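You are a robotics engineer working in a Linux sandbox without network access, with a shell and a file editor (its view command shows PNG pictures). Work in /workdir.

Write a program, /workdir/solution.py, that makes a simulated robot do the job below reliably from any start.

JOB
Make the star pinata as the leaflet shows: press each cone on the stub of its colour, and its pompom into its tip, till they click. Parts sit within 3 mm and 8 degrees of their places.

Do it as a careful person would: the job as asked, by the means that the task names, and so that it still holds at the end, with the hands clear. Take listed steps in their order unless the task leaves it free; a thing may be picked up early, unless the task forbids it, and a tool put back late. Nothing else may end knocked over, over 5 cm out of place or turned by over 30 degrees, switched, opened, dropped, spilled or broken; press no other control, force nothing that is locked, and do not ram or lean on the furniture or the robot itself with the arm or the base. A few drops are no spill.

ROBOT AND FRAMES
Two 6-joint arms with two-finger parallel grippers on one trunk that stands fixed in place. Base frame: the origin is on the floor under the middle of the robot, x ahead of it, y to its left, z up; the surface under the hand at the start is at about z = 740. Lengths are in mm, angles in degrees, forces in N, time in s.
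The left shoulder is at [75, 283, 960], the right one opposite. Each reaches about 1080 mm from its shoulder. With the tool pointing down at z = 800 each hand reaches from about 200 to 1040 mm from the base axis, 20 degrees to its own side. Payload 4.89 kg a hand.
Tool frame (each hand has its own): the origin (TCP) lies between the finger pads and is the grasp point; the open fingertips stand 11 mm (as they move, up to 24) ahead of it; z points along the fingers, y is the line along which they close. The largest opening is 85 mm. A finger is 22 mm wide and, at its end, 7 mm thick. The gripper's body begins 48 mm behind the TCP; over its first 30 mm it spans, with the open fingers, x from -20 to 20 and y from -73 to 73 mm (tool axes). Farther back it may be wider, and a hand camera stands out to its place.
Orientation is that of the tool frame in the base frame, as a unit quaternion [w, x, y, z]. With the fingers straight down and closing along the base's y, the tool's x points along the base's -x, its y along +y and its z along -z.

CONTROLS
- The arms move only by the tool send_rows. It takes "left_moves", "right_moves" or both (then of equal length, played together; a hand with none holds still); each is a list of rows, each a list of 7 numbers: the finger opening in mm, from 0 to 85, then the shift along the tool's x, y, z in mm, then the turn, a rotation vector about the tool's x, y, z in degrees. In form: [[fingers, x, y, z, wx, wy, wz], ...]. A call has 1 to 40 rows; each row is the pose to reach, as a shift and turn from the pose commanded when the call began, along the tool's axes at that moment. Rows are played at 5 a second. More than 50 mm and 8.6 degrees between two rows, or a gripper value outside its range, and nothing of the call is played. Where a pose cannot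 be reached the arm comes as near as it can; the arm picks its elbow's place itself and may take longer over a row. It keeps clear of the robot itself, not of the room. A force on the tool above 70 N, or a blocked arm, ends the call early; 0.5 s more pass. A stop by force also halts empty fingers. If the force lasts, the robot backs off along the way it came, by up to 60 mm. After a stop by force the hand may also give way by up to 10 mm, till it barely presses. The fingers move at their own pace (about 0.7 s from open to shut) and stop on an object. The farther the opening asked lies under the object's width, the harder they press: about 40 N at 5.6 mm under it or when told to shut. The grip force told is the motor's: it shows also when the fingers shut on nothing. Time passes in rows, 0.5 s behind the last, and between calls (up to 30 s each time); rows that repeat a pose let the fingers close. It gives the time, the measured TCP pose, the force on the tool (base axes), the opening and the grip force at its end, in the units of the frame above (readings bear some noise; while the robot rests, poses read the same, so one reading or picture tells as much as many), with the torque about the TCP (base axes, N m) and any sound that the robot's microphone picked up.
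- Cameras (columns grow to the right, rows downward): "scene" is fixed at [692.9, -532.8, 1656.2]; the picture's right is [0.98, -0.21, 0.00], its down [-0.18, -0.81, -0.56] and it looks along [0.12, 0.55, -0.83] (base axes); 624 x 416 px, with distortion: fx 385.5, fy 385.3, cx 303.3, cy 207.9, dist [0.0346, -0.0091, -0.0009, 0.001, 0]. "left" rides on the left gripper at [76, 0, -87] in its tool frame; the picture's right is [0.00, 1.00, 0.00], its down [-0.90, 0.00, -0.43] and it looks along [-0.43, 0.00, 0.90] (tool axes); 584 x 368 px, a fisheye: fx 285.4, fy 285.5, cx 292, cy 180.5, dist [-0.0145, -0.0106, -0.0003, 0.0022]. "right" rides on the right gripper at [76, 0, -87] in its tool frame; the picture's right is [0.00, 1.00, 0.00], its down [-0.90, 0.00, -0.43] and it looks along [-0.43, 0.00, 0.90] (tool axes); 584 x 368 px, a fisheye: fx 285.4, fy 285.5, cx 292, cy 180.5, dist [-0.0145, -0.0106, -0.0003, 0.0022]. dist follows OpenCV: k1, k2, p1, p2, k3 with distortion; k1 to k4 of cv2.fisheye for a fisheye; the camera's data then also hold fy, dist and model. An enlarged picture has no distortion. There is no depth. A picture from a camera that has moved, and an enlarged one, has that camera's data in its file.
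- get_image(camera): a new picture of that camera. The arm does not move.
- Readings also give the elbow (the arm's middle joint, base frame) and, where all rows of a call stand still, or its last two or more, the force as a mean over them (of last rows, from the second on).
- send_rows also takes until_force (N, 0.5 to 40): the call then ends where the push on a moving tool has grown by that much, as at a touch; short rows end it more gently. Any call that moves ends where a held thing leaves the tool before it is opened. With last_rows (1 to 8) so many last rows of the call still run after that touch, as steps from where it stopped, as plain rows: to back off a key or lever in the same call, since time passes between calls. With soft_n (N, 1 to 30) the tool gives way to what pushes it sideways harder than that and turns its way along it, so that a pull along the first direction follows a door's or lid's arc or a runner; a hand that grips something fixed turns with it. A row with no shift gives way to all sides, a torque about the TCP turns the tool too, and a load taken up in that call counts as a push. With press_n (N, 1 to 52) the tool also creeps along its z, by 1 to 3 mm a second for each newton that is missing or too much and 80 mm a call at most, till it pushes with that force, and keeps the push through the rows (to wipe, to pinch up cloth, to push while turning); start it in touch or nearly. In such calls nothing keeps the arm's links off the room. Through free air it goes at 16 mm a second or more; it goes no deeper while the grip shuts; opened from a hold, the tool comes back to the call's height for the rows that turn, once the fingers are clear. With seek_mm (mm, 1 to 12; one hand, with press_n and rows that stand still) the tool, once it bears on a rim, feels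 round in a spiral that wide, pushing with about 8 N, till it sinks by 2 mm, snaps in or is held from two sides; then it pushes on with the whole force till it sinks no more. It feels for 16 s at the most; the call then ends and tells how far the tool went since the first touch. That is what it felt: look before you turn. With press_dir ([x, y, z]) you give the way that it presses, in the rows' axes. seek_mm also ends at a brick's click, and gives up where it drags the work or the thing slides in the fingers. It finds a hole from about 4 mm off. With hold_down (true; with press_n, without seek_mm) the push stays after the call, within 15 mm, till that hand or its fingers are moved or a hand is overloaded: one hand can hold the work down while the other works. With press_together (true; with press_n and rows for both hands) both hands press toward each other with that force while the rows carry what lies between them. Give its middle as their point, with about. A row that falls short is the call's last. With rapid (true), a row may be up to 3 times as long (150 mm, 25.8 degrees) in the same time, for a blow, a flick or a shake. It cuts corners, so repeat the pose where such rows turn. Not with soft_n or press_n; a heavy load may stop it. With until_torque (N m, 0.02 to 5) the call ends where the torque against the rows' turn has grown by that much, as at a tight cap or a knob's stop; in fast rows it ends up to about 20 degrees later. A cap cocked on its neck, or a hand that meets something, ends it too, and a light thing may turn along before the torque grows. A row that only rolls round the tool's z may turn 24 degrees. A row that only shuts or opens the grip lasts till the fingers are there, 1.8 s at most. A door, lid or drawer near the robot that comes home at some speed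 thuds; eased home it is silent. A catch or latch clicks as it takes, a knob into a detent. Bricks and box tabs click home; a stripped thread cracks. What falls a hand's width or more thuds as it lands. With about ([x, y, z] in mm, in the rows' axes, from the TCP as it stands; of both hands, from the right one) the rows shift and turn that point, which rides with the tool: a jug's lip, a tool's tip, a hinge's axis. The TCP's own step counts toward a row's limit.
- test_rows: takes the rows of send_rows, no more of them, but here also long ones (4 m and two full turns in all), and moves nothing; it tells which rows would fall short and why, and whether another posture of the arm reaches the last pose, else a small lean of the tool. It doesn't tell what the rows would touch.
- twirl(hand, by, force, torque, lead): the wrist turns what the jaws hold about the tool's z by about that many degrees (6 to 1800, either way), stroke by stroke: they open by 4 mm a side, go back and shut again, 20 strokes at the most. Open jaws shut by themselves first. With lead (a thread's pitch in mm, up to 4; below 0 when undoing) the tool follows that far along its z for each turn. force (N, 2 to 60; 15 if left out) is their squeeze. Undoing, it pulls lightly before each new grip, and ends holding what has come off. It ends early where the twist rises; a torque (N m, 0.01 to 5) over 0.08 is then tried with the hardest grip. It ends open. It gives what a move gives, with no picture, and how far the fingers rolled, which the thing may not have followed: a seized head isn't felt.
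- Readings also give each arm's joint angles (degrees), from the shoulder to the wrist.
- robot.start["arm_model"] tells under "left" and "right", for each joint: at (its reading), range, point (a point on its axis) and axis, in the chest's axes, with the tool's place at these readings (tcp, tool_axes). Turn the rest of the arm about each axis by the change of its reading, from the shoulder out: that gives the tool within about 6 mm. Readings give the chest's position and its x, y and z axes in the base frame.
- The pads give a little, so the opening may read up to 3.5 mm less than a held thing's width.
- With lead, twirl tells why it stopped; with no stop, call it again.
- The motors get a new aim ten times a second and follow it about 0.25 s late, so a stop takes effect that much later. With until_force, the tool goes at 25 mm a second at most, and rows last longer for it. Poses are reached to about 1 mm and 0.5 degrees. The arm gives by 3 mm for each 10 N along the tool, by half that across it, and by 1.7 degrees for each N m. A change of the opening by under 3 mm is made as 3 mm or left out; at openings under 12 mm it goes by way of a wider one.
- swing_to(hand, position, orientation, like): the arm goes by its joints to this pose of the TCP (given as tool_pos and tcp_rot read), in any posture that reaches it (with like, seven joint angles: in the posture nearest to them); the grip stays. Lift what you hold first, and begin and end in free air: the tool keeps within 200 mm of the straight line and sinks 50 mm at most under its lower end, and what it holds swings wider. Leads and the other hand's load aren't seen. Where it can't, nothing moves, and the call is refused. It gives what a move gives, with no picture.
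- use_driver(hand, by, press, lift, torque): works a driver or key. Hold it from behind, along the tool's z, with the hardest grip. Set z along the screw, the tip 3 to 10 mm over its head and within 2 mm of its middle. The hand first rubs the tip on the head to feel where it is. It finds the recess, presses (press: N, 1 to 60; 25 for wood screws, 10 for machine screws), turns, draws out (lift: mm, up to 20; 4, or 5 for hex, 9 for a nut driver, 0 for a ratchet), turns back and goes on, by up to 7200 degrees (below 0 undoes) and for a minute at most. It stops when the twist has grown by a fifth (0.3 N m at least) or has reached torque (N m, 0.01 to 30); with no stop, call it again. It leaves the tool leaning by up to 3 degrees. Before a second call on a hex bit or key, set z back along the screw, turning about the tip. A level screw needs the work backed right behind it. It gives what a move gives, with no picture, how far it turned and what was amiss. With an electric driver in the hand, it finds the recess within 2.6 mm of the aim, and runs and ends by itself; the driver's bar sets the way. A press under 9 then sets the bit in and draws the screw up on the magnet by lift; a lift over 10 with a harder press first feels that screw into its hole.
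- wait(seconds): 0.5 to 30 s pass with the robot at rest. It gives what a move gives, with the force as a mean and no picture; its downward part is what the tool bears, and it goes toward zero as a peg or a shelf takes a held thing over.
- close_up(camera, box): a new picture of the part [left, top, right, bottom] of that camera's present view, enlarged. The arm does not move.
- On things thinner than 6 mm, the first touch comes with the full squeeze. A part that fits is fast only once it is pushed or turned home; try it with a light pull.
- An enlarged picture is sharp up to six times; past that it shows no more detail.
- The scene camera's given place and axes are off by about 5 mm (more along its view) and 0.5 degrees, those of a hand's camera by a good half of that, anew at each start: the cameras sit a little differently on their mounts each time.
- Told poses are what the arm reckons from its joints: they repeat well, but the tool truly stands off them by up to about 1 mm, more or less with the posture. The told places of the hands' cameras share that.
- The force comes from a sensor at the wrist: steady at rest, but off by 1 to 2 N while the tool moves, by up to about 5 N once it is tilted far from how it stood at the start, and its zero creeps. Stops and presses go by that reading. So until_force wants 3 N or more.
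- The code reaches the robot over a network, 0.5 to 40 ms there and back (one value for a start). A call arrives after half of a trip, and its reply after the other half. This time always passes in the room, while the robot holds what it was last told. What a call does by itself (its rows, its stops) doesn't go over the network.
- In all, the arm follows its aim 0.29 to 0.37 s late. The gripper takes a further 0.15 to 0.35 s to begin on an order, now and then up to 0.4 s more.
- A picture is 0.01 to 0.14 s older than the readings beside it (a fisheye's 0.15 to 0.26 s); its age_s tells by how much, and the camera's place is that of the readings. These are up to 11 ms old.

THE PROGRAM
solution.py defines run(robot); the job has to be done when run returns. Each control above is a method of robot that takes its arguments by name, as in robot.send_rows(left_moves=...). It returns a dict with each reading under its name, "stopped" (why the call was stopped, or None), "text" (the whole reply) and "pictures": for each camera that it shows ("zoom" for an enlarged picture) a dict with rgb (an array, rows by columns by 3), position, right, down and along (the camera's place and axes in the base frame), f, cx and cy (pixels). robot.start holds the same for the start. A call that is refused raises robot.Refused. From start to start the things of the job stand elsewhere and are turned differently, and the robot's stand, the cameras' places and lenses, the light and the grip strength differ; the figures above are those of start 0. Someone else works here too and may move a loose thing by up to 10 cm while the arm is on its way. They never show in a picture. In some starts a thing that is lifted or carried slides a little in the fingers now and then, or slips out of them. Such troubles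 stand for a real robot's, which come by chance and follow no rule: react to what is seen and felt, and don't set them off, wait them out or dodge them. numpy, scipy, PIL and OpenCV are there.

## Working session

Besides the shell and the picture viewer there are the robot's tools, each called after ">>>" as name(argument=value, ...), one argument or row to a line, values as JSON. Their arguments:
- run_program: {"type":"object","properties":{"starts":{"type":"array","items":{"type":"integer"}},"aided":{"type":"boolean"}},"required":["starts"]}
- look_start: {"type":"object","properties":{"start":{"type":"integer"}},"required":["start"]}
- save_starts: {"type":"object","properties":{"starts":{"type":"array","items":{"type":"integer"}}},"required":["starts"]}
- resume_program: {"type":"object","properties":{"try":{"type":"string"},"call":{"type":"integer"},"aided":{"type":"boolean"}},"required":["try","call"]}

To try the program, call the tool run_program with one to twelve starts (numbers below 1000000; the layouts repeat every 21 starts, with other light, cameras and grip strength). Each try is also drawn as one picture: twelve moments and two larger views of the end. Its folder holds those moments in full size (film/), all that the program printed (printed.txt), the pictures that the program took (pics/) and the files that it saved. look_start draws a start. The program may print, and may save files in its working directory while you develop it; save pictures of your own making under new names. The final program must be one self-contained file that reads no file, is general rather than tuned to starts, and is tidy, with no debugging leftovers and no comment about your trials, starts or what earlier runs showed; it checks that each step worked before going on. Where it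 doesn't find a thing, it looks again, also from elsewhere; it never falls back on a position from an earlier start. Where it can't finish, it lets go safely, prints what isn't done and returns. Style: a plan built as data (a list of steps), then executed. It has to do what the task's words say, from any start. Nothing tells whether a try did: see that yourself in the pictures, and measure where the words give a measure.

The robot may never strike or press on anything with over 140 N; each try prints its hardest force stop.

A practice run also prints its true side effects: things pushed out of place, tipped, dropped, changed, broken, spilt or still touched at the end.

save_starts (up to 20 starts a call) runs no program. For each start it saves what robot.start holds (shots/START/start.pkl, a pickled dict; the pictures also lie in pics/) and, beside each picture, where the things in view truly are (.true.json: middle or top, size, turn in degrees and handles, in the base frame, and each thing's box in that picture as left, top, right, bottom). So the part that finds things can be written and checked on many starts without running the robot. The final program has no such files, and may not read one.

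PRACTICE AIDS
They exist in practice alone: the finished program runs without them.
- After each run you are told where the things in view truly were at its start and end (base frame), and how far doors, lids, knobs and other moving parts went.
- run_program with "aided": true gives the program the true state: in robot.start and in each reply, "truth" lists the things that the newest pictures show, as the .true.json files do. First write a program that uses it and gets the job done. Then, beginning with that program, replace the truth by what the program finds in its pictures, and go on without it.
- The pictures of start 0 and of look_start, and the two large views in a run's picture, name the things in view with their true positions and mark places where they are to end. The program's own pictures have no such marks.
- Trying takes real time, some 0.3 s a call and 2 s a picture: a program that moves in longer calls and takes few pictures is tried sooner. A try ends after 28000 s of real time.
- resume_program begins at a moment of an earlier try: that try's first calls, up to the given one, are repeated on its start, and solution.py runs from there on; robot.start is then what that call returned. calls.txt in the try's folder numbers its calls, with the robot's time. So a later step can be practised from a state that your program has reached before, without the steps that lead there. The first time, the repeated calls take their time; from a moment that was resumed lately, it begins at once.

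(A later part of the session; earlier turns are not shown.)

>>> run_program(
  starts=[119,124,125,126,127,128,129,130,131,132,133,134],
)

```text
start 119: the program ran to its end; ended at 1284 s after 597 calls; force stops 0; side effects: none; picture: runs/044_start119/film.png
truly, at the start (base frame, mm): papered pinata pot middle [793.0, 11.0, 812.0], turned 177.0 degrees; yellow cone middle [878.0, 327.0, 765.0], turned 38.0 degrees; red cone middle [708.0, 242.0, 767.0], turned -154.0 degrees; blue cone middle [723.0, 317.0, 765.0], turned -164.0 degrees; orange cone middle [884.0, 428.0, 765.0], turned -85.0 degrees; green cone middle [675.0, 461.0, 763.0], turned -111.0 degrees; pink cone middle [706.0, 388.0, 765.0], turned -110.0 degrees; purple cone middle [876.0, 274.0, 795.0], turned -90.0 degrees; yellow pompom middle [853.0, -388.0, 750.0], turned 158.0 degrees; red pompom middle [800.0, -195.0, 768.0], turned -90.0 degrees; blue pompom middle [677.0, -312.0, 749.0], turned -108.0 degrees; orange pompom middle [684.0, -353.0, 749.0], turned 70.0 degrees; green pompom middle [735.0, -325.0, 768.0], turned -90.0 degrees; pink pompom middle [800.0, -325.0, 768.0], turned -90.0 degrees; purple pompom middle [908.0, -290.0, 749.0], turned -74.0 degrees; cone board middle [800.0, 350.0, 744.0], turned -90.0 degrees
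truly, at the end (base frame, mm): papered pinata pot middle [750.0, 40.0, 812.0], turned 179.0 degrees; yellow cone middle [750.0, 40.0, 934.0], turned 0.0 degrees; red cone middle [656.0, 42.0, 874.0], turned -85.0 degrees; blue cone middle [701.0, -41.0, 874.0], turned -27.0 degrees; orange cone middle [795.0, -43.0, 874.0], turned 29.0 degrees; green cone middle [844.0, 38.0, 874.0], turned 93.0 degrees; pink cone middle [799.0, 121.0, 874.0], turned 154.0 degrees; purple cone middle [705.0, 123.0, 874.0], turned 34.0 degrees; yellow pompom middle [750.0, 40.0, 987.0], turned -106.0 degrees; red pompom middle [608.0, 43.0, 897.0], turned 66.0 degrees; blue pompom middle [676.0, -81.0, 897.0], turned 70.0 degrees; orange pompom middle [818.0, -84.0, 897.0], turned 163.0 degrees; green pompom middle [892.0, 37.0, 897.0], turned 31.0 degrees; pink pompom middle [824.0, 161.0, 897.0], turned -54.0 degrees; purple pompom middle [682.0, 164.0, 897.0], turned 25.0 degrees
The star pinata is finished.

start 124: the program ran to its end; ended at 1318 s after 644 calls; force stops 0; side effects: none; picture: runs/044_start124/film.png
truly, at the start (base frame, mm): papered pinata pot middle [856.0, 57.0, 812.0], turned 0.0 degrees; yellow cone middle [701.0, 195.0, 756.0], turned -118.0 degrees; red cone middle [729.0, 310.0, 763.0], turned -89.0 degrees; blue cone middle [808.0, 302.0, 765.0], turned -18.0 degrees; orange cone middle [893.0, 201.0, 766.0], turned -160.0 degrees; green cone middle [783.0, 394.0, 795.0], turned -94.0 degrees; pink cone middle [902.0, 509.0, 756.0], turned -39.0 degrees; purple cone middle [925.0, 297.0, 765.0], turned -64.0 degrees; yellow pompom middle [966.0, -363.0, 749.0], turned 102.0 degrees; red pompom middle [715.0, -250.0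, 750.0], turned -4.0 degrees; blue pompom middle [915.0, -245.0, 768.0], turned -90.0 degrees; orange pompom middle [785.0, -245.0, 768.0], turned -90.0 degrees; green pompom middle [750.0, -425.0, 750.0], turned 105.0 degrees; pink pompom middle [902.0, -424.0, 749.0], turned 127.0 degrees; purple pompom middle [814.0, -425.0, 753.0], turned 103.0 degrees
truly, at the end (base frame, mm): papered pinata pot middle [753.0, 19.0, 812.0], turned 79.0 degrees; yellow cone middle [753.0, 19.0, 934.0], turned 6.0 degrees; red cone middle [770.0, 112.0, 874.0], turned 168.0 degrees; blue cone middle [681.0, 80.0, 874.0], turned -127.0 degrees; orange cone middle [664.0, -12.0, 874.0], turned -69.0 degrees; green cone middle [736.0, -74.0, 874.0], turned -170.0 degrees; pink cone middle [825.0, -42.0, 874.0], turned 36.0 degrees; purple cone middle [842.0, 50.0, 874.0], turned 112.0 degrees; yellow pompom middle [753.0, 19.0, 987.0], turned -174.0 degrees; red pompom middle [779.0, 159.0, 897.0], turned -117.0 degrees; blue pompom middle [645.0, 111.0, 897.0], turned 87.0 degrees; orange pompom middle [619.0, -28.0, 897.0], turned 98.0 degrees; green pompom middle [727.0, -121.0, 897.0], turned 49.0 degrees; pink pompom middle [861.0, -73.0, 897.0], turned 157.0 degrees; purple pompom middle [887.0, 66.0, 897.0], turned 169.0 degrees
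fit cone blue: the blue cone slipped out of the fingers
fit pompom red: the red pompom lies badly in the fingers
fit pompom green: the green pompom lies badly in the fingers
The star pinata is finished.

start 125: the program ran to its end; ended at 1139 s after 568 calls; force stops 0; side effects: none; picture: runs/044_start125/film.png
truly, at the start (base frame, mm): papered pinata pot middle [811.0, -7.0, 812.0], turned 0.0 degrees; yellow cone middle [822.0, 251.0, 765.0], turned 156.0 degrees; red cone middle [936.0, 527.0, 756.0], turned 13.0 degrees; blue cone middle [680.0, 356.0, 763.0], turned 104.0 degrees; orange cone middle [892.0, 405.0, 765.0], turned -90.0 degrees; green cone middle [808.0, 339.0, 765.0], turned -78.0 degrees; pink cone middle [761.0, 453.0, 765.0], turned 110.0 degrees; purple cone middle [746.0, 257.0, 765.0], turned 2.0 degrees; yellow pompom middle [669.0, -314.0, 750.0], turned -122.0 degrees; red pompom middle [727.0, -377.0, 749.0], turned -38.0 degrees; blue pompom middle [865.0, -195.0, 768.0], turned -90.0 degrees; orange pompom middle [735.0, -195.0, 768.0], turned -90.0 degrees; green pompom middle [796.0, -376.0, 750.0], turned 144.0 degrees; pink pompom middle [800.0, -325.0, 768.0], turned -90.0 degrees; purple pompom middle [683.0, -238.0, 750.0], turned 83.0 degrees; pompom board middle [800.0, -260.0, 751.0], turned -90.0 degrees
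truly, at the end (base frame, mm): papered pinata pot middle [751.0, 72.0, 812.0], turned 77.0 degrees; yellow cone middle [751.0, 72.0, 934.0], turned -98.0 degrees; red cone middle [771.0, 164.0, 874.0], turned -175.0 degrees; blue cone middle [681.0, 136.0, 874.0], turned -127.0 degrees; orange cone middle [661.0, 44.0, 874.0], turned -73.0 degrees; green cone middle [730.0, -20.0, 874.0], turned -11.0 degrees; pink cone middle [820.0, 8.0, 874.0], turned 50.0 degrees; purple cone middle [841.0, 100.0, 874.0], turned 107.0 degrees; yellow pompom middle [751.0, 72.0, 987.0], turned -108.0 degrees; red pompom middle [782.0, 211.0, 897.0], turned 130.0 degrees; blue pompom middle [646.0, 168.0, 897.0], turned 62.0 degrees; orange pompom middle [615.0, 30.0, 897.0], turned 101.0 degrees; green pompom middle [719.0, -66.0, 897.0], turned 140.0 degrees; pink pompom middle [855.0, -24.0, 897.0], turned -147.0 degrees; purple pompom middle [886.0, 114.0, 897.0], turned -150.0 degrees
The star pinata is finished.

start 126: the program ran to its end; ended at 1167 s after 576 calls; force stops 0; side effects: none; picture: runs/044_start126/film.png
truly, at the start (base frame, mm): papered pinata pot middle [779.0, 22.0, 812.0], turned -39.0 degrees; yellow cone middle [700.0, 303.0, 767.0], turned -158.0 degrees; red cone middle [880.0, 481.0, 795.0], turned -92.0 degrees; blue cone middle [721.0, 384.0, 765.0], turned 13.0 degrees; orange cone middle [809.0, 313.0, 765.0], turned -113.0 degrees; green cone middle [692.0, 510.0, 765.0], turned 97.0 degrees; pink cone middle [787.0, 380.0, 765.0], turned 2.0 degrees; purple cone middle [870.0, 407.0, 765.0], turned -115.0 degrees; yellow pompom middle [735.0, -210.0, 768.0], turned -90.0 degrees; red pompom middle [800.0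, -145.0, 768.0], turned -90.0 degrees; blue pompom middle [865.0, -145.0, 768.0], turned -90.0 degrees; orange pompom middle [683.0, -166.0, 749.0], turned 69.0 degrees; green pompom middle [758.0, -338.0, 750.0], turned -19.0 degrees; pink pompom middle [670.0, -310.0, 750.0], turned -125.0 degrees; purple pompom middle [911.0, -279.0, 749.0], turned 60.0 degrees; pompom board middle [800.0, -210.0, 751.0], turned -90.0 degrees
truly, at the end (base frame, mm): papered pinata pot middle [737.0, 88.0, 812.0], turned 78.0 degrees; yellow cone middle [737.0, 88.0, 934.0], turned -176.0 degrees; red cone middle [757.0, 180.0, 874.0], turned -7.0 degrees; blue cone middle [667.0, 151.0, 874.0], turned -128.0 degrees; orange cone middle [648.0, 59.0, 874.0], turned -68.0 degrees; green cone middle [718.0, -4.0, 874.0], turned -2.0 degrees; pink cone middle [807.0, 25.0, 874.0], turned 52.0 degrees; purple cone middle [827.0, 117.0, 874.0], turned 113.0 degrees; yellow pompom middle [737.0, 88.0, 987.0], turned 44.0 degrees; red pompom middle [767.0, 227.0, 897.0], turned 23.0 degrees; blue pompom middle [632.0, 183.0, 897.0], turned 26.0 degrees; orange pompom middle [602.0, 44.0, 897.0], turned 85.0 degrees; green pompom middle [708.0, -51.0, 897.0], turned 83.0 degrees; pink pompom middle [843.0, -7.0, 897.0], turned 137.0 degrees; purple pompom middle [872.0, 132.0, 897.0], turned -179.0 degrees
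The star pinata is finished.

start 127: the program ran to its end; ended at 1174 s after 561 calls; force stops 0; side effects: none; picture: runs/044_start127/film.png
truly, at the start (base frame, mm): papered pinata pot middle [791.0, 21.0, 812.0], turned 119.0 degrees; yellow cone middle [640.0, 310.0, 756.0], turned -51.0 degrees; red cone middle [885.0, 482.0, 762.0], turned 175.0 degrees; blue cone middle [784.0, 354.0, 765.0], turned 176.0 degrees; orange cone middle [770.0, 262.0, 765.0], turned 121.0 degrees; green cone middle [709.0, 382.0, 765.0], turned 14.0 degrees; pink cone middle [836.0, 347.0, 765.0], turned -21.0 degrees; purple cone middle [890.0, 277.0, 765.0], turned 3.0 degrees; yellow pompom middle [735.0, -260.0, 768.0], turned -90.0 degrees; red pompom middle [889.0, -400.0, 750.0], turned -36.0 degrees; blue pompom middle [865.0, -195.0, 768.0], turned -90.0 degrees; orange pompom middle [735.0, -195.0, 768.0], turned -90.0 degrees; green pompom middle [735.0, -400.0, 750.0], turned -38.0 degrees; pink pompom middle [638.0, -199.0, 749.0], turned -93.0 degrees; purple pompom middle [677.0, -314.0, 750.0], turned 89.0 degrees; cone board middle [800.0, 350.0, 744.0], turned -90.0 degrees
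truly, at the end (base frame, mm): papered pinata pot middle [754.0, 61.0, 812.0], turned 80.0 degrees; yellow cone middle [754.0, 61.0, 934.0], turned 71.0 degrees; red cone middle [771.0, 154.0, 874.0], turned 172.0 degrees; blue cone middle [682.0, 122.0, 874.0], turned -126.0 degrees; orange cone middle [665.0, 29.0, 874.0], turned -72.0 degrees; green cone middle [737.0, -32.0, 874.0], turned -7.0 degrees; pink cone middle [826.0, 0.0, 874.0], turned 54.0 degrees; purple cone middle [842.0, 93.0, 874.0], turned 116.0 degrees; yellow pompom middle [754.0, 61.0, 987.0], turned 44.0 degrees; red pompom middle [779.0, 201.0, 897.0], turned -105.0 degrees; blue pompom middle [645.0, 153.0, 897.0], turned 69.0 degrees; orange pompom middle [620.0, 13.0, 897.0], turned 103.0 degrees; green pompom middle [728.0, -79.0, 897.0], turned 75.0 degrees; pink pompom middle [862.0, -31.0, 897.0], turned 116.0 degrees; purple pompom middle [887.0, 109.0, 897.0], turned -114.0 degrees
The star pinata is finished.

start 128: the program ran to its end; ended at 1193 s after 586 calls; force stops 0; side effects: none; picture: runs/044_start128/film.png
truly, at the start (base frame, mm): papered pinata pot middle [795.0, 81.0, 812.0], turned 57.0 degrees; yellow cone middle [833.0, 194.0, 756.0], turned -57.0 degrees; red cone middle [956.0, 498.0, 756.0], turned -30.0 degrees; blue cone middle [772.0, 353.0, 765.0], turned 28.0 degrees; orange cone middle [894.0, 150.0, 756.0], turned -92.0 degrees; green cone middle [687.0, 412.0, 763.0], turned -76.0 degrees; pink cone middle [785.0, 462.0, 767.0], turned -25.0 degrees; purple cone middle [857.0, 360.0, 765.0], turned 106.0 degrees; yellow pompom middle [669.0, -391.0, 750.0], turned 172.0 degrees; red pompom middle [800.0, -195.0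, 768.0], turned -90.0 degrees; blue pompom middle [865.0, -195.0, 768.0], turned -90.0 degrees; orange pompom middle [692.0, -226.0, 749.0], turned -118.0 degrees; green pompom middle [754.0, -393.0, 750.0], turned -25.0 degrees; pink pompom middle [818.0, -401.0, 749.0], turned -42.0 degrees; purple pompom middle [909.0, -342.0, 750.0], turned 92.0 degrees; pompom board middle [800.0, -260.0, 751.0], turned -90.0 degrees
truly, at the end (base frame, mm): papered pinata pot middle [752.0, 53.0, 812.0], turned 79.0 degrees; yellow cone middle [752.0, 53.0, 934.0], turned 155.0 degrees; red cone middle [770.0, 145.0, 874.0], turned -117.0 degrees; blue cone middle [681.0, 114.0, 874.0], turned -135.0 degrees; orange cone middle [663.0, 22.0, 874.0], turned -68.0 degrees; green cone middle [734.0, -40.0, 874.0], turned -7.0 degrees; pink cone middle [823.0, -9.0, 874.0], turned 53.0 degrees; purple cone middle [841.0, 84.0, 874.0], turned 114.0 degrees; yellow pompom middle [752.0, 53.0, 987.0], turned -108.0 degrees; red pompom middle [779.0, 192.0, 897.0], turned 45.0 degrees; blue pompom middle [645.0, 146.0, 897.0], turned 43.0 degrees; orange pompom middle [618.0, 6.0, 897.0], turned -57.0 degrees; green pompom middle [726.0, -87.0, 897.0], turned 92.0 degrees; pink pompom middle [860.0, -40.0, 897.0], turned 126.0 degrees; purple pompom middle [886.0, 100.0, 897.0], turned -147.0 degrees
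The star pinata is finished.

start 129: the program ran to its end; ended at 1197 s after 590 calls; force stops 0; side effects: none; picture: runs/044_start129/film.png
truly, at the start (base frame, mm): papered pinata pot middle [859.0, 84.0, 812.0], turned -40.0 degrees; yellow cone middle [754.0, 229.0, 763.0], turned -22.0 degrees; red cone middle [917.0, 472.0, 762.0], turned -119.0 degrees; blue cone middle [774.0, 350.0, 795.0], turned -90.0 degrees; orange cone middle [850.0, 274.0, 795.0], turned -90.0 degrees; green cone middle [722.0, 426.0, 763.0], turned -91.0 degrees; pink cone middle [806.0, 427.0, 765.0], turned -26.0 degrees; purple cone middle [913.0, 304.0, 765.0], turned -64.0 degrees; yellow pompom middle [725.0, -219.0, 750.0], turned -139.0 degrees; red pompom middle [850.0, -195.0, 768.0], turned -90.0 degrees; blue pompom middle [915.0, -195.0, 768.0], turned -90.0 degrees; orange pompom middle [858.0, -388.0, 750.0], turned -145.0 degrees; green pompom middle [727.0, -347.0, 750.0], turned -112.0 degrees; pink pompom middle [924.0, -376.0, 749.0], turned -1.0 degrees; purple pompom middle [803.0, -378.0, 749.0], turned 50.0 degrees
truly, at the end (base frame, mm): papered pinata pot middle [750.0, 45.0, 812.0], turned 79.0 degrees; yellow cone middle [750.0, 45.0, 934.0], turned -112.0 degrees; red cone middle [768.0, 138.0, 874.0], turned 174.0 degrees; blue cone middle [679.0, 107.0, 874.0], turned 60.0 degrees; orange cone middle [661.0, 14.0, 874.0], turned 130.0 degrees; green cone middle [733.0, -47.0, 874.0], turned -5.0 degrees; pink cone middle [822.0, -16.0, 874.0], turned 53.0 degrees; purple cone middle [839.0, 77.0, 874.0], turned 68.0 degrees; yellow pompom middle [750.0, 45.0, 987.0], turned -117.0 degrees; red pompom middle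 [777.0, 185.0, 897.0], turned 82.0 degrees; blue pompom middle [643.0, 138.0, 897.0], turned 26.0 degrees; orange pompom middle [616.0, -2.0, 897.0], turned -18.0 degrees; green pompom middle [724.0, -94.0, 897.0], turned 133.0 degrees; pink pompom middle [858.0, -47.0, 897.0], turned 50.0 degrees; purple pompom middle [884.0, 92.0, 897.0], turned -175.0 degrees
fit cone purple: the purple cone slipped out of the fingers
The star pinata is finished.

start 130: the program ran to its end; ended at 1322 s after 635 calls; force stops 0; side effects: none; picture: runs/044_start130/film.png
truly, at the start (base frame, mm): papered pinata pot middle [769.0, 32.0, 812.0], turned -35.0 degrees; yellow cone middle [650.0, 283.0, 756.0], turned -32.0 degrees; red cone middle [924.0, 501.0, 756.0], turned -142.0 degrees; blue cone middle [772.0, 365.0, 765.0], turned -157.0 degrees; orange cone middle [876.0, 338.0, 765.0], turned 174.0 degrees; green cone middle [642.0, 364.0, 758.0], turned -158.0 degrees; pink cone middle [811.0, 254.0, 765.0], turned 16.0 degrees; purple cone middle [889.0, 412.0, 765.0], turned -116.0 degrees; yellow pompom middle [735.0, -260.0, 768.0], turned -90.0 degrees; red pompom middle [675.0, -232.0, 750.0], turned 123.0 degrees; blue pompom middle [865.0, -195.0, 768.0], turned -90.0 degrees; orange pompom middle [735.0, -195.0, 768.0], turned -90.0 degrees; green pompom middle [892.0, -375.0, 750.0], turned 153.0 degrees; pink pompom middle [702.0, -385.0, 749.0], turned -153.0 degrees; purple pompom middle [807.0, -373.0, 750.0], turned 154.0 degrees; cone board middle [800.0, 350.0, 744.0], turned -90.0 degrees
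truly, at the end (base frame, mm): papered pinata pot middle [743.0, 53.0, 812.0], turned 74.0 degrees; yellow cone middle [743.0, 53.0, 934.0], turned -102.0 degrees; red cone middle [769.0, 144.0, 874.0], turned 61.0 degrees; blue cone middle [677.0, 120.0, 874.0], turned -126.0 degrees; orange cone middle [652.0, 29.0, 874.0], turned -68.0 degrees; green cone middle [718.0, -38.0, 874.0], turned 151.0 degrees; pink cone middle [809.0, -14.0, 874.0], turned 47.0 degrees; purple cone middle [835.0, 76.0, 874.0], turned 111.0 degrees; yellow pompom middle [743.0, 53.0, 987.0], turned 49.0 degrees; red pompom middle [782.0, 190.0, 897.0], turned -133.0 degrees; blue pompom middle [644.0, 154.0, 897.0], turned 59.0 degrees; orange pompom middle [606.0, 18.0, 897.0], turned 98.0 degrees; green pompom middle [705.0, -84.0, 897.0], turned 78.0 degrees; pink pompom middle [843.0, -48.0, 897.0], turned 141.0 degrees; purple pompom middle [881.0, 88.0, 897.0], turned -179.0 degrees
fit cone red: the red cone lies badly in the fingers
fit pompom purple: the purple pompom lies badly in the fingers
The star pinata is finished.

start 131: the program ran to its end; ended at 1186 s after 578 calls; force stops 0; side effects: none; picture: runs/044_start131/film.png
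truly, at the start (base frame, mm): papered pinata pot middle [811.0, -17.0, 812.0], turned 175.0 degrees; yellow cone middle [731.0, 129.0, 762.0], turned 29.0 degrees; red cone middle [984.0, 365.0, 756.0], turned -161.0 degrees; blue cone middle [792.0, 278.0, 765.0], turned -166.0 degrees; orange cone middle [694.0, 244.0, 765.0], turned -54.0 degrees; green cone middle [795.0, 157.0, 765.0], turned -47.0 degrees; pink cone middle [765.0, 349.0, 765.0], turned -63.0 degrees; purple cone middle [872.0, 290.0, 765.0], turned -114.0 degrees; yellow pompom middle [678.0, -303.0, 750.0], turned 110.0 degrees; red pompom middle [800.0, -295.0, 768.0], turned -90.0 degrees; blue pompom middle [677.0, -372.0, 750.0], turned -119.0 degrees; orange pompom middle [735.0, -295.0, 768.0], turned -90.0 degrees; green pompom middle [886.0, -490.0, 750.0], turned -173.0 degrees; pink pompom middle [726.0, -523.0, 750.0], turned 56.0 degrees; purple pompom middle [798.0, -492.0, 750.0], turned -160.0 degrees
truly, at the end (base frame, mm): papered pinata pot middle [751.0, -41.0, 812.0], turned 74.0 degrees; yellow cone middle [751.0, -41.0, 934.0], turned -104.0 degrees; red cone middle [777.0, 49.0, 874.0], turned -89.0 degrees; blue cone middle [686.0, 27.0, 874.0], turned -133.0 degrees; orange cone middle [660.0, -64.0, 874.0], turned -72.0 degrees; green cone middle [725.0, -132.0, 874.0], turned -11.0 degrees; pink cone middle [816.0, -109.0, 874.0], turned 47.0 degrees; purple cone middle [843.0, -19.0, 874.0], turned 111.0 degrees; yellow pompom middle [751.0, -41.0, 987.0], turned -112.0 degrees; red pompom middle [791.0, 95.0, 897.0], turned -38.0 degrees; blue pompom middle [653.0, 61.0, 897.0], turned 8.0 degrees; orange pompom middle [613.0, -75.0, 897.0], turned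 98.0 degrees; green pompom middle [712.0, -178.0, 897.0], turned 83.0 degrees; pink pompom middle [849.0, -144.0, 897.0], turned 129.0 degrees; purple pompom middle [889.0, -7.0, 897.0], turned -177.0 degrees
The star pinata is finished.

start 132: the program ran to its end; ended at 1268 s after 600 calls; force stops 0; side effects: none; picture: runs/044_start132/film.png
truly, at the start (base frame, mm): papered pinata pot middle [804.0, -2.0, 812.0], turned -66.0 degrees; yellow cone middle [710.0, 130.0, 763.0], turned -24.0 degrees; red cone middle [883.0, 295.0, 765.0], turned -56.0 degrees; blue cone middle [801.0, 255.0, 765.0], turned -105.0 degrees; orange cone middle [806.0, 153.0, 765.0], turned -119.0 degrees; green cone middle [673.0, 325.0, 762.0], turned -37.0 degrees; pink cone middle [764.0, 357.0, 765.0], turned -108.0 degrees; purple cone middle [868.0, 214.0, 765.0], turned -14.0 degrees; yellow pompom middle [849.0, -497.0, 750.0], turned -142.0 degrees; red pompom middle [798.0, -480.0, 750.0], turned -14.0 degrees; blue pompom middle [865.0, -295.0, 768.0], turned -90.0 degrees; orange pompom middle [735.0, -295.0, 768.0], turned -90.0 degrees; green pompom middle [735.0, -474.0, 755.0], turned -71.0 degrees; pink pompom middle [683.0, -411.0, 750.0], turned -122.0 degrees; purple pompom middle [913.0, -334.0, 749.0], turned 39.0 degrees; pompom board middle [800.0, -360.0, 751.0], turned -90.0 degrees
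truly, at the end (base frame, mm): papered pinata pot middle [750.0, -37.0, 812.0], turned 76.0 degrees; yellow cone middle [750.0, -37.0, 934.0], turned -105.0 degrees; red cone middle [773.0, 54.0, 874.0], turned 159.0 degrees; blue cone middle [683.0, 28.0, 874.0], turned -128.0 degrees; orange cone middle [660.0, -63.0, 874.0], turned -69.0 degrees; green cone middle [727.0, -129.0, 874.0], turned -15.0 degrees; pink cone middle [818.0, -103.0, 874.0], turned 45.0 degrees; purple cone middle [841.0, -12.0, 874.0], turned 108.0 degrees; yellow pompom middle [750.0, -37.0, 987.0], turned -104.0 degrees; red pompom middle [785.0, 100.0, 897.0], turned -136.0 degrees; blue pompom middle [649.0, 61.0, 897.0], turned 60.0 degrees; orange pompom middle [614.0, -76.0, 897.0], turned 100.0 degrees; green pompom middle [716.0, -175.0, 897.0], turned 63.0 degrees; pink pompom middle [852.0, -136.0, 897.0], turned 136.0 degrees; purple pompom middle [887.0, 1.0, 897.0], turned 144.0 degrees
The star pinata is finished.

start 133: the program ran to its end; ended at 1231 s after 613 calls; force stops 0; side effects: none; picture: runs/044_start133/film.png
truly, at the start (base frame, mm): papered pinata pot middle [851.0, 112.0, 812.0], turned 164.0 degrees; yellow cone middle [726.0, 367.0, 795.0], turned -88.0 degrees; red cone middle [842.0, 436.0, 765.0], turned 37.0 degrees; blue cone middle [813.0, 524.0, 765.0], turned 149.0 degrees; orange cone middle [802.0, 370.0, 795.0], turned -88.0 degrees; green cone middle [681.0, 448.0, 763.0], turned 88.0 degrees; pink cone middle [891.0, 518.0, 765.0], turned 91.0 degrees; purple cone middle [883.0, 360.0, 765.0], turned 167.0 degrees; yellow pompom middle [676.0, -166.0, 750.0], turned 115.0 degrees; red pompom middle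 [800.0, -95.0, 768.0], turned -90.0 degrees; blue pompom middle [865.0, -95.0, 768.0], turned -90.0 degrees; orange pompom middle [878.0, -290.0, 750.0], turned -178.0 degrees; green pompom middle [735.0, -225.0, 768.0], turned -90.0 degrees; pink pompom middle [810.0, -282.0, 750.0], turned 109.0 degrees; purple pompom middle [712.0, -298.0, 749.0], turned -50.0 degrees; pompom board middle [800.0, -160.0, 751.0], turned -90.0 degrees
truly, at the end (base frame, mm): papered pinata pot middle [706.0, 137.0, 812.0], turned 80.0 degrees; yellow cone middle [706.0, 137.0, 934.0], turned 95.0 degrees; red cone middle [723.0, 230.0, 874.0], turned 174.0 degrees; blue cone middle [634.0, 199.0, 874.0], turned -122.0 degrees; orange cone middle [617.0, 106.0, 874.0], turned 135.0 degrees; green cone middle [689.0, 45.0, 874.0], turned -5.0 degrees; pink cone middle [778.0, 76.0, 874.0], turned 47.0 degrees; purple cone middle [795.0, 169.0, 874.0], turned 115.0 degrees; yellow pompom middle [706.0, 137.0, 987.0], turned -143.0 degrees; red pompom middle [732.0, 277.0, 897.0], turned 138.0 degrees; blue pompom middle [598.0, 230.0, 897.0], turned 152.0 degrees; orange pompom middle [572.0, 90.0, 897.0], turned 19.0 degrees; green pompom middle [680.0, -2.0, 897.0], turned -88.0 degrees; pink pompom middle [814.0, 45.0, 897.0], turned 118.0 degrees; purple pompom middle [840.0, 185.0, 897.0], turned 169.0 degrees
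fit pompom pink: the pink pompom lies badly in the fingers
The star pinata is finished.

start 134: the program ran to its end; ended at 1330 s after 628 calls; force stops 0; side effects: none; picture: runs/044_start134/film.png
truly, at the start (base frame, mm): papered pinata pot middle [802.0, 116.0, 812.0], turned -170.0 degrees; yellow cone middle [830.0, 451.0, 765.0], turned -49.0 degrees; red cone middle [880.0, 530.0, 765.0], turned 35.0 degrees; blue cone middle [724.0, 450.0, 795.0], turned -90.0 degrees; orange cone middle [652.0, 290.0, 756.0], turned 177.0 degrees; green cone middle [689.0, 555.0, 765.0], turned -77.0 degrees; pink cone middle [760.0, 590.0, 763.0], turned 130.0 degrees; purple cone middle [876.0, 374.0, 795.0], turned -90.0 degrees; yellow pompom middle [865.0, -295.0, 750.0], turned -137.0 degrees; red pompom middle [800.0, -95.0, 768.0], turned -90.0 degrees; blue pompom middle [721.0, -270.0, 749.0], turned -166.0 degrees; orange pompom middle [735.0, -95.0, 768.0], turned -90.0 degrees; green pompom middle [682.0, -217.0, 750.0], turned -60.0 degrees; pink pompom middle [795.0, -288.0, 749.0], turned 113.0 degrees; purple pompom middle [676.0, -152.0, 750.0], turned 91.0 degrees; pompom board middle [800.0, -160.0, 751.0], turned -90.0 degrees
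truly, at the end (base frame, mm): papered pinata pot middle [741.0, 103.0, 812.0], turned 79.0 degrees; yellow cone middle [741.0, 103.0, 934.0], turned 179.0 degrees; red cone middle [760.0, 196.0, 874.0], turned 174.0 degrees; blue cone middle [671.0, 165.0, 874.0], turned 63.0 degrees; orange cone middle [652.0, 73.0, 874.0], turned -69.0 degrees; green cone middle [723.0, 11.0, 874.0], turned -1.0 degrees; pink cone middle [812.0, 41.0, 874.0], turned 35.0 degrees; purple cone middle [831.0, 134.0, 874.0], turned -69.0 degrees; yellow pompom middle [741.0, 103.0, 987.0], turned -113.0 degrees; red pompom middle [769.0, 242.0, 897.0], turned 83.0 degrees; blue pompom middle [635.0, 197.0, 897.0], turned -32.0 degrees; orange pompom middle [607.0, 58.0, 897.0], turned 73.0 degrees; green pompom middle [714.0, -36.0, 897.0], turned 60.0 degrees; pink pompom middle [848.0, 10.0, 897.0], turned 167.0 degrees; purple pompom middle [876.0, 149.0, 897.0], turned -148.0 degrees
fit cone purple: the purple cone slipped out of the fingers
fit pompom blue: the blue pompom lies badly in the fingers
The star pinata is finished.
```

```bash
cd /workdir; cat work/endcheck.py; cat > work/e044.txt <<'E'
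119 750 40 179 750 40 656 42 701 -41 795 -43 844 38 799 121 705 123 750 40 608 43 676 -81 818 -84 892 37 824 161 682 164
124 753 19 79 753 19 770 112 681 80 664 -12 736 -74 825 -42 842 50 753 19 779 159 645 111 619 -28 727 -121 861 -73 887 66
125 751 72 77 751 72 771 164 681 136 661 44 730 -20 820 8 841 100 751 72 782 211 646 168 615 30 719 -66 855 -24 886 114
126 737 88 78 737 88 757 180 667 151 648 59 718 -4 807 25 827 117 737 88 767 227 632 183 602 44 708 -51 843 -7 872 132
127 754 61 80 754 61 771 154 682 122 665 29 737 -32 826 0 842 93 754 61 779 201 645 153 620 13 728 -79 862 -31 887 109
128 752 53 79 752 53 770 145 681 114 663 22 734 -40 823 -9 841 84 752 53 779 192 645 146 618 6 726 -87 860 -40 886 100
129 750 45 79 750 45 768 138 679 107 661 14 733 -47 822 -16 839 77 750 45 777 185 643 138 616 -2 724 -94 858 -47 884 92
130 743 53 74 743 53 769 144 677 120 652 29 718 -38 809 -14 835 76 743 53 782 190 644 154 606 18 705 -84 843 -48 881 88
131 751 -41 74 751 -41 777 49 686 27 660 -64 725 -132 816 -109 843 -19 751 -41 791 95 653 61 613 -75 712 -178 849 -144 889 -7
132 750 -37 76 750 -37 773 54 683 28 660 -63 727 -129 818 -103 841 -12 750 -37 785 100 649 61 614 -76 716 -175 852 -136 887 1
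133 706 137 80 706 137 723 230 634 199 617 106 689 45 778 76 795 169 706 137 732 277 598 230 572 90 680 -2 814 45 840 185
134 741 103 79 741 103 760 196 671 165 652 73 723 11 812 41 831 134 741 103 769 242 635 197 607 58 714 -36 848 10 876 149
E
python work/endcheck.py < work/e044.txt; python - <<'E'
import cv2,numpy as np,glob
ims=[]
for s in [119]+list(range(124,135)):
    im=cv2.imread(sorted(glob.glob(f'/workdir/runs/044_start{s}/film/*'))[-1]) 
    f=sorted(glob.glob(f'/workdir/runs/044_start{s}/pics/*_zoom.png'),key=lambda f:int(f.split('/')[-1].split('_')[0]))[-1]
    im=cv2.resize(cv2.imread(f),(330,330),interpolation=cv2.INTER_AREA); cv2.putText(im,str(s),(4,18),0,0.6,(0,255,255),2); ims.append(im)
cv2.imwrite('/workdir/work/t.png',np.vstack([np.hstack(ims[i:i+4]) for i in (0,4,8)]))
E
md5sum solution.py work/final_044.py runs/044_start134/solution.py; grep -n "open(\|pickle\|truth\|import " solution.py
```

```text
import numpy as np,sys
# start, pot x y yaw, then x y of yellow red blue orange green pink purple cones, then of the pompoms
order=['yellow','red','blue','orange','green','pink','purple']; ring=["orange","blue","red","purple","pink","green"]
for l in sys.stdin:
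    v=list(map(float,l.split())); pot=np.array(v[1:3]); P=np.array(v[4:]).reshape(2,7,2); worst=[]
    for k,r in enumerate((94.1,142.0)):
        e=[]
        for c,p in zip(order,P[k]):
            a=np.radians(v[3]+120-60*ring.index(c)) if c!='yellow' else 0
            e.append(np.linalg.norm(p-pot-(c!='yellow')*r*np.array([np.cos(a),np.sin(a)])))
        worst.append(max(e))
    print(int(v[0]),'worst cone %.1f mm, worst pompom %.1f mm'%tuple(worst))
119 worst cone 0.9 mm, worst pompom 1.1 mm
124 worst cone 1.2 mm, worst pompom 1.4 mm
125 worst cone 1.2 mm, worst pompom 1.4 mm
126 worst cone 0.6 mm, worst pompom 0.5 mm
127 worst cone 0.7 mm, worst pompom 1.4 mm
128 worst cone 0.7 mm, worst pompom 1.3 mm
129 worst cone 1.4 mm, worst pompom 1.4 mm
130 worst cone 1.3 mm, worst pompom 1.8 mm
131 worst cone 1.0 mm, worst pompom 1.1 mm
132 worst cone 1.1 mm, worst pompom 1.3 mm
133 worst cone 1.5 mm, worst pompom 1.9 mm
134 worst cone 1.2 mm, worst pompom 1.4 mm
2117dae72afd0e317a0a930d7e7a7bd4  solution.py
2117dae72afd0e317a0a930d7e7a7bd4  work/final_044.py
2117dae72afd0e317a0a930d7e7a7bd4  runs/044_start134/solution.py
8:import copy
9:import itertools
10:import math
11:from collections import namedtuple
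13:import cv2
14:import numpy as np
15:from scipy.optimize import least_squares
16:from scipy.spatial.transform import Rotation
```

View /workdir/work/t.png

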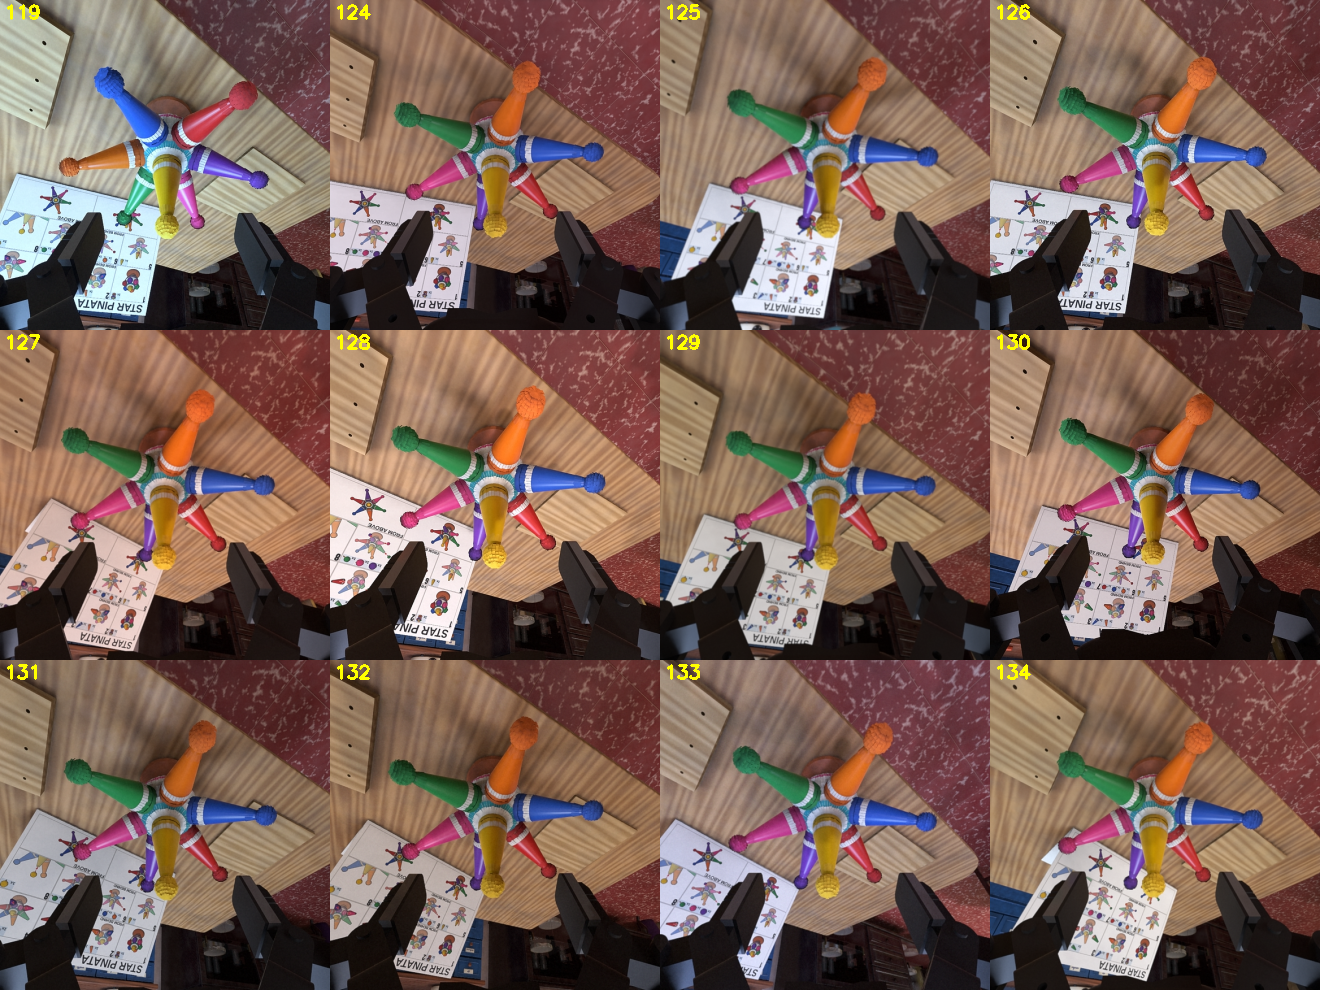

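View /workdir/runs/044_start134/film.png

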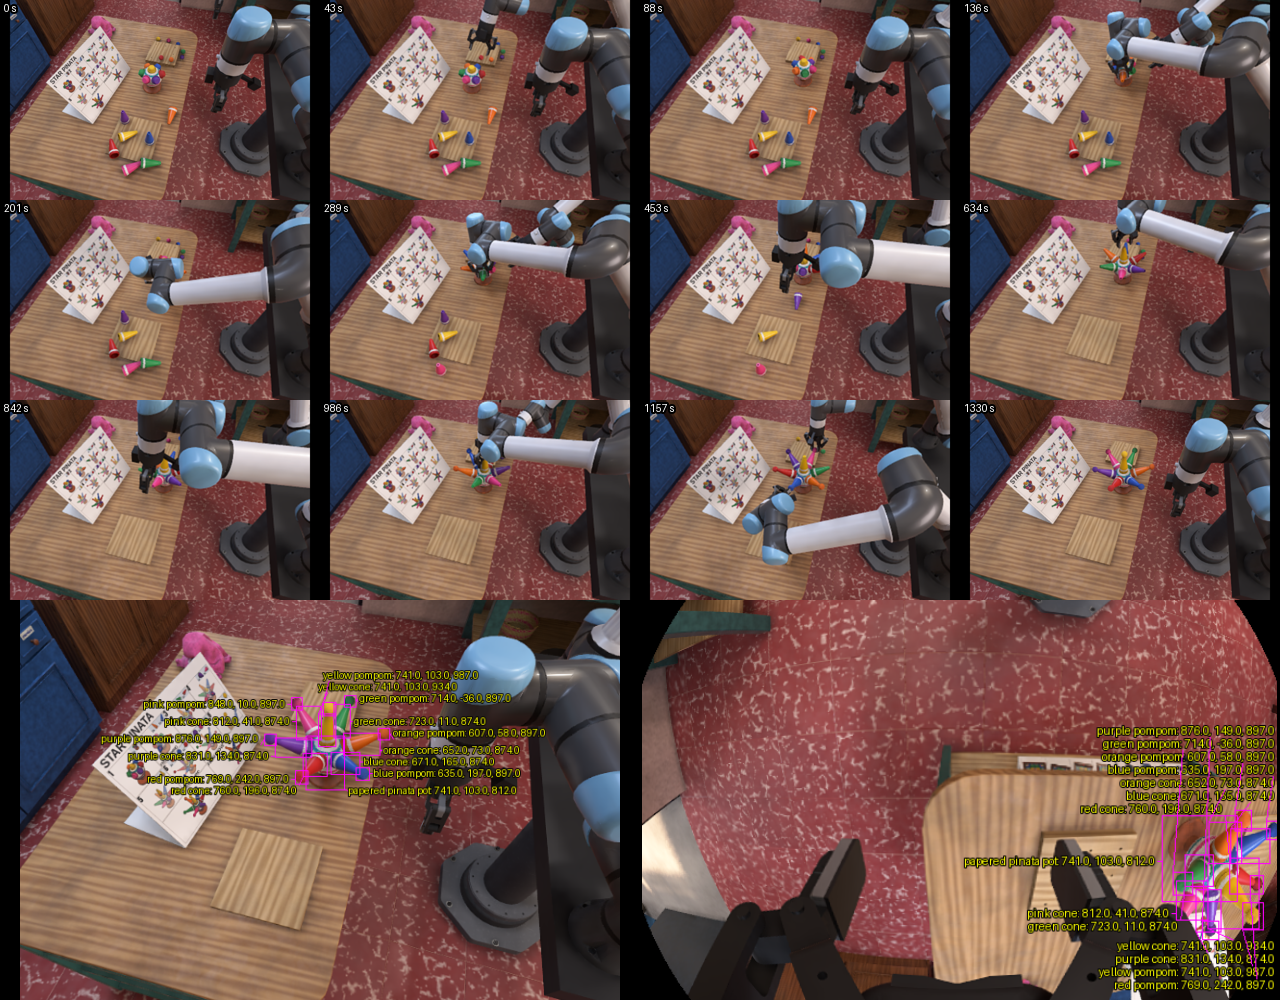

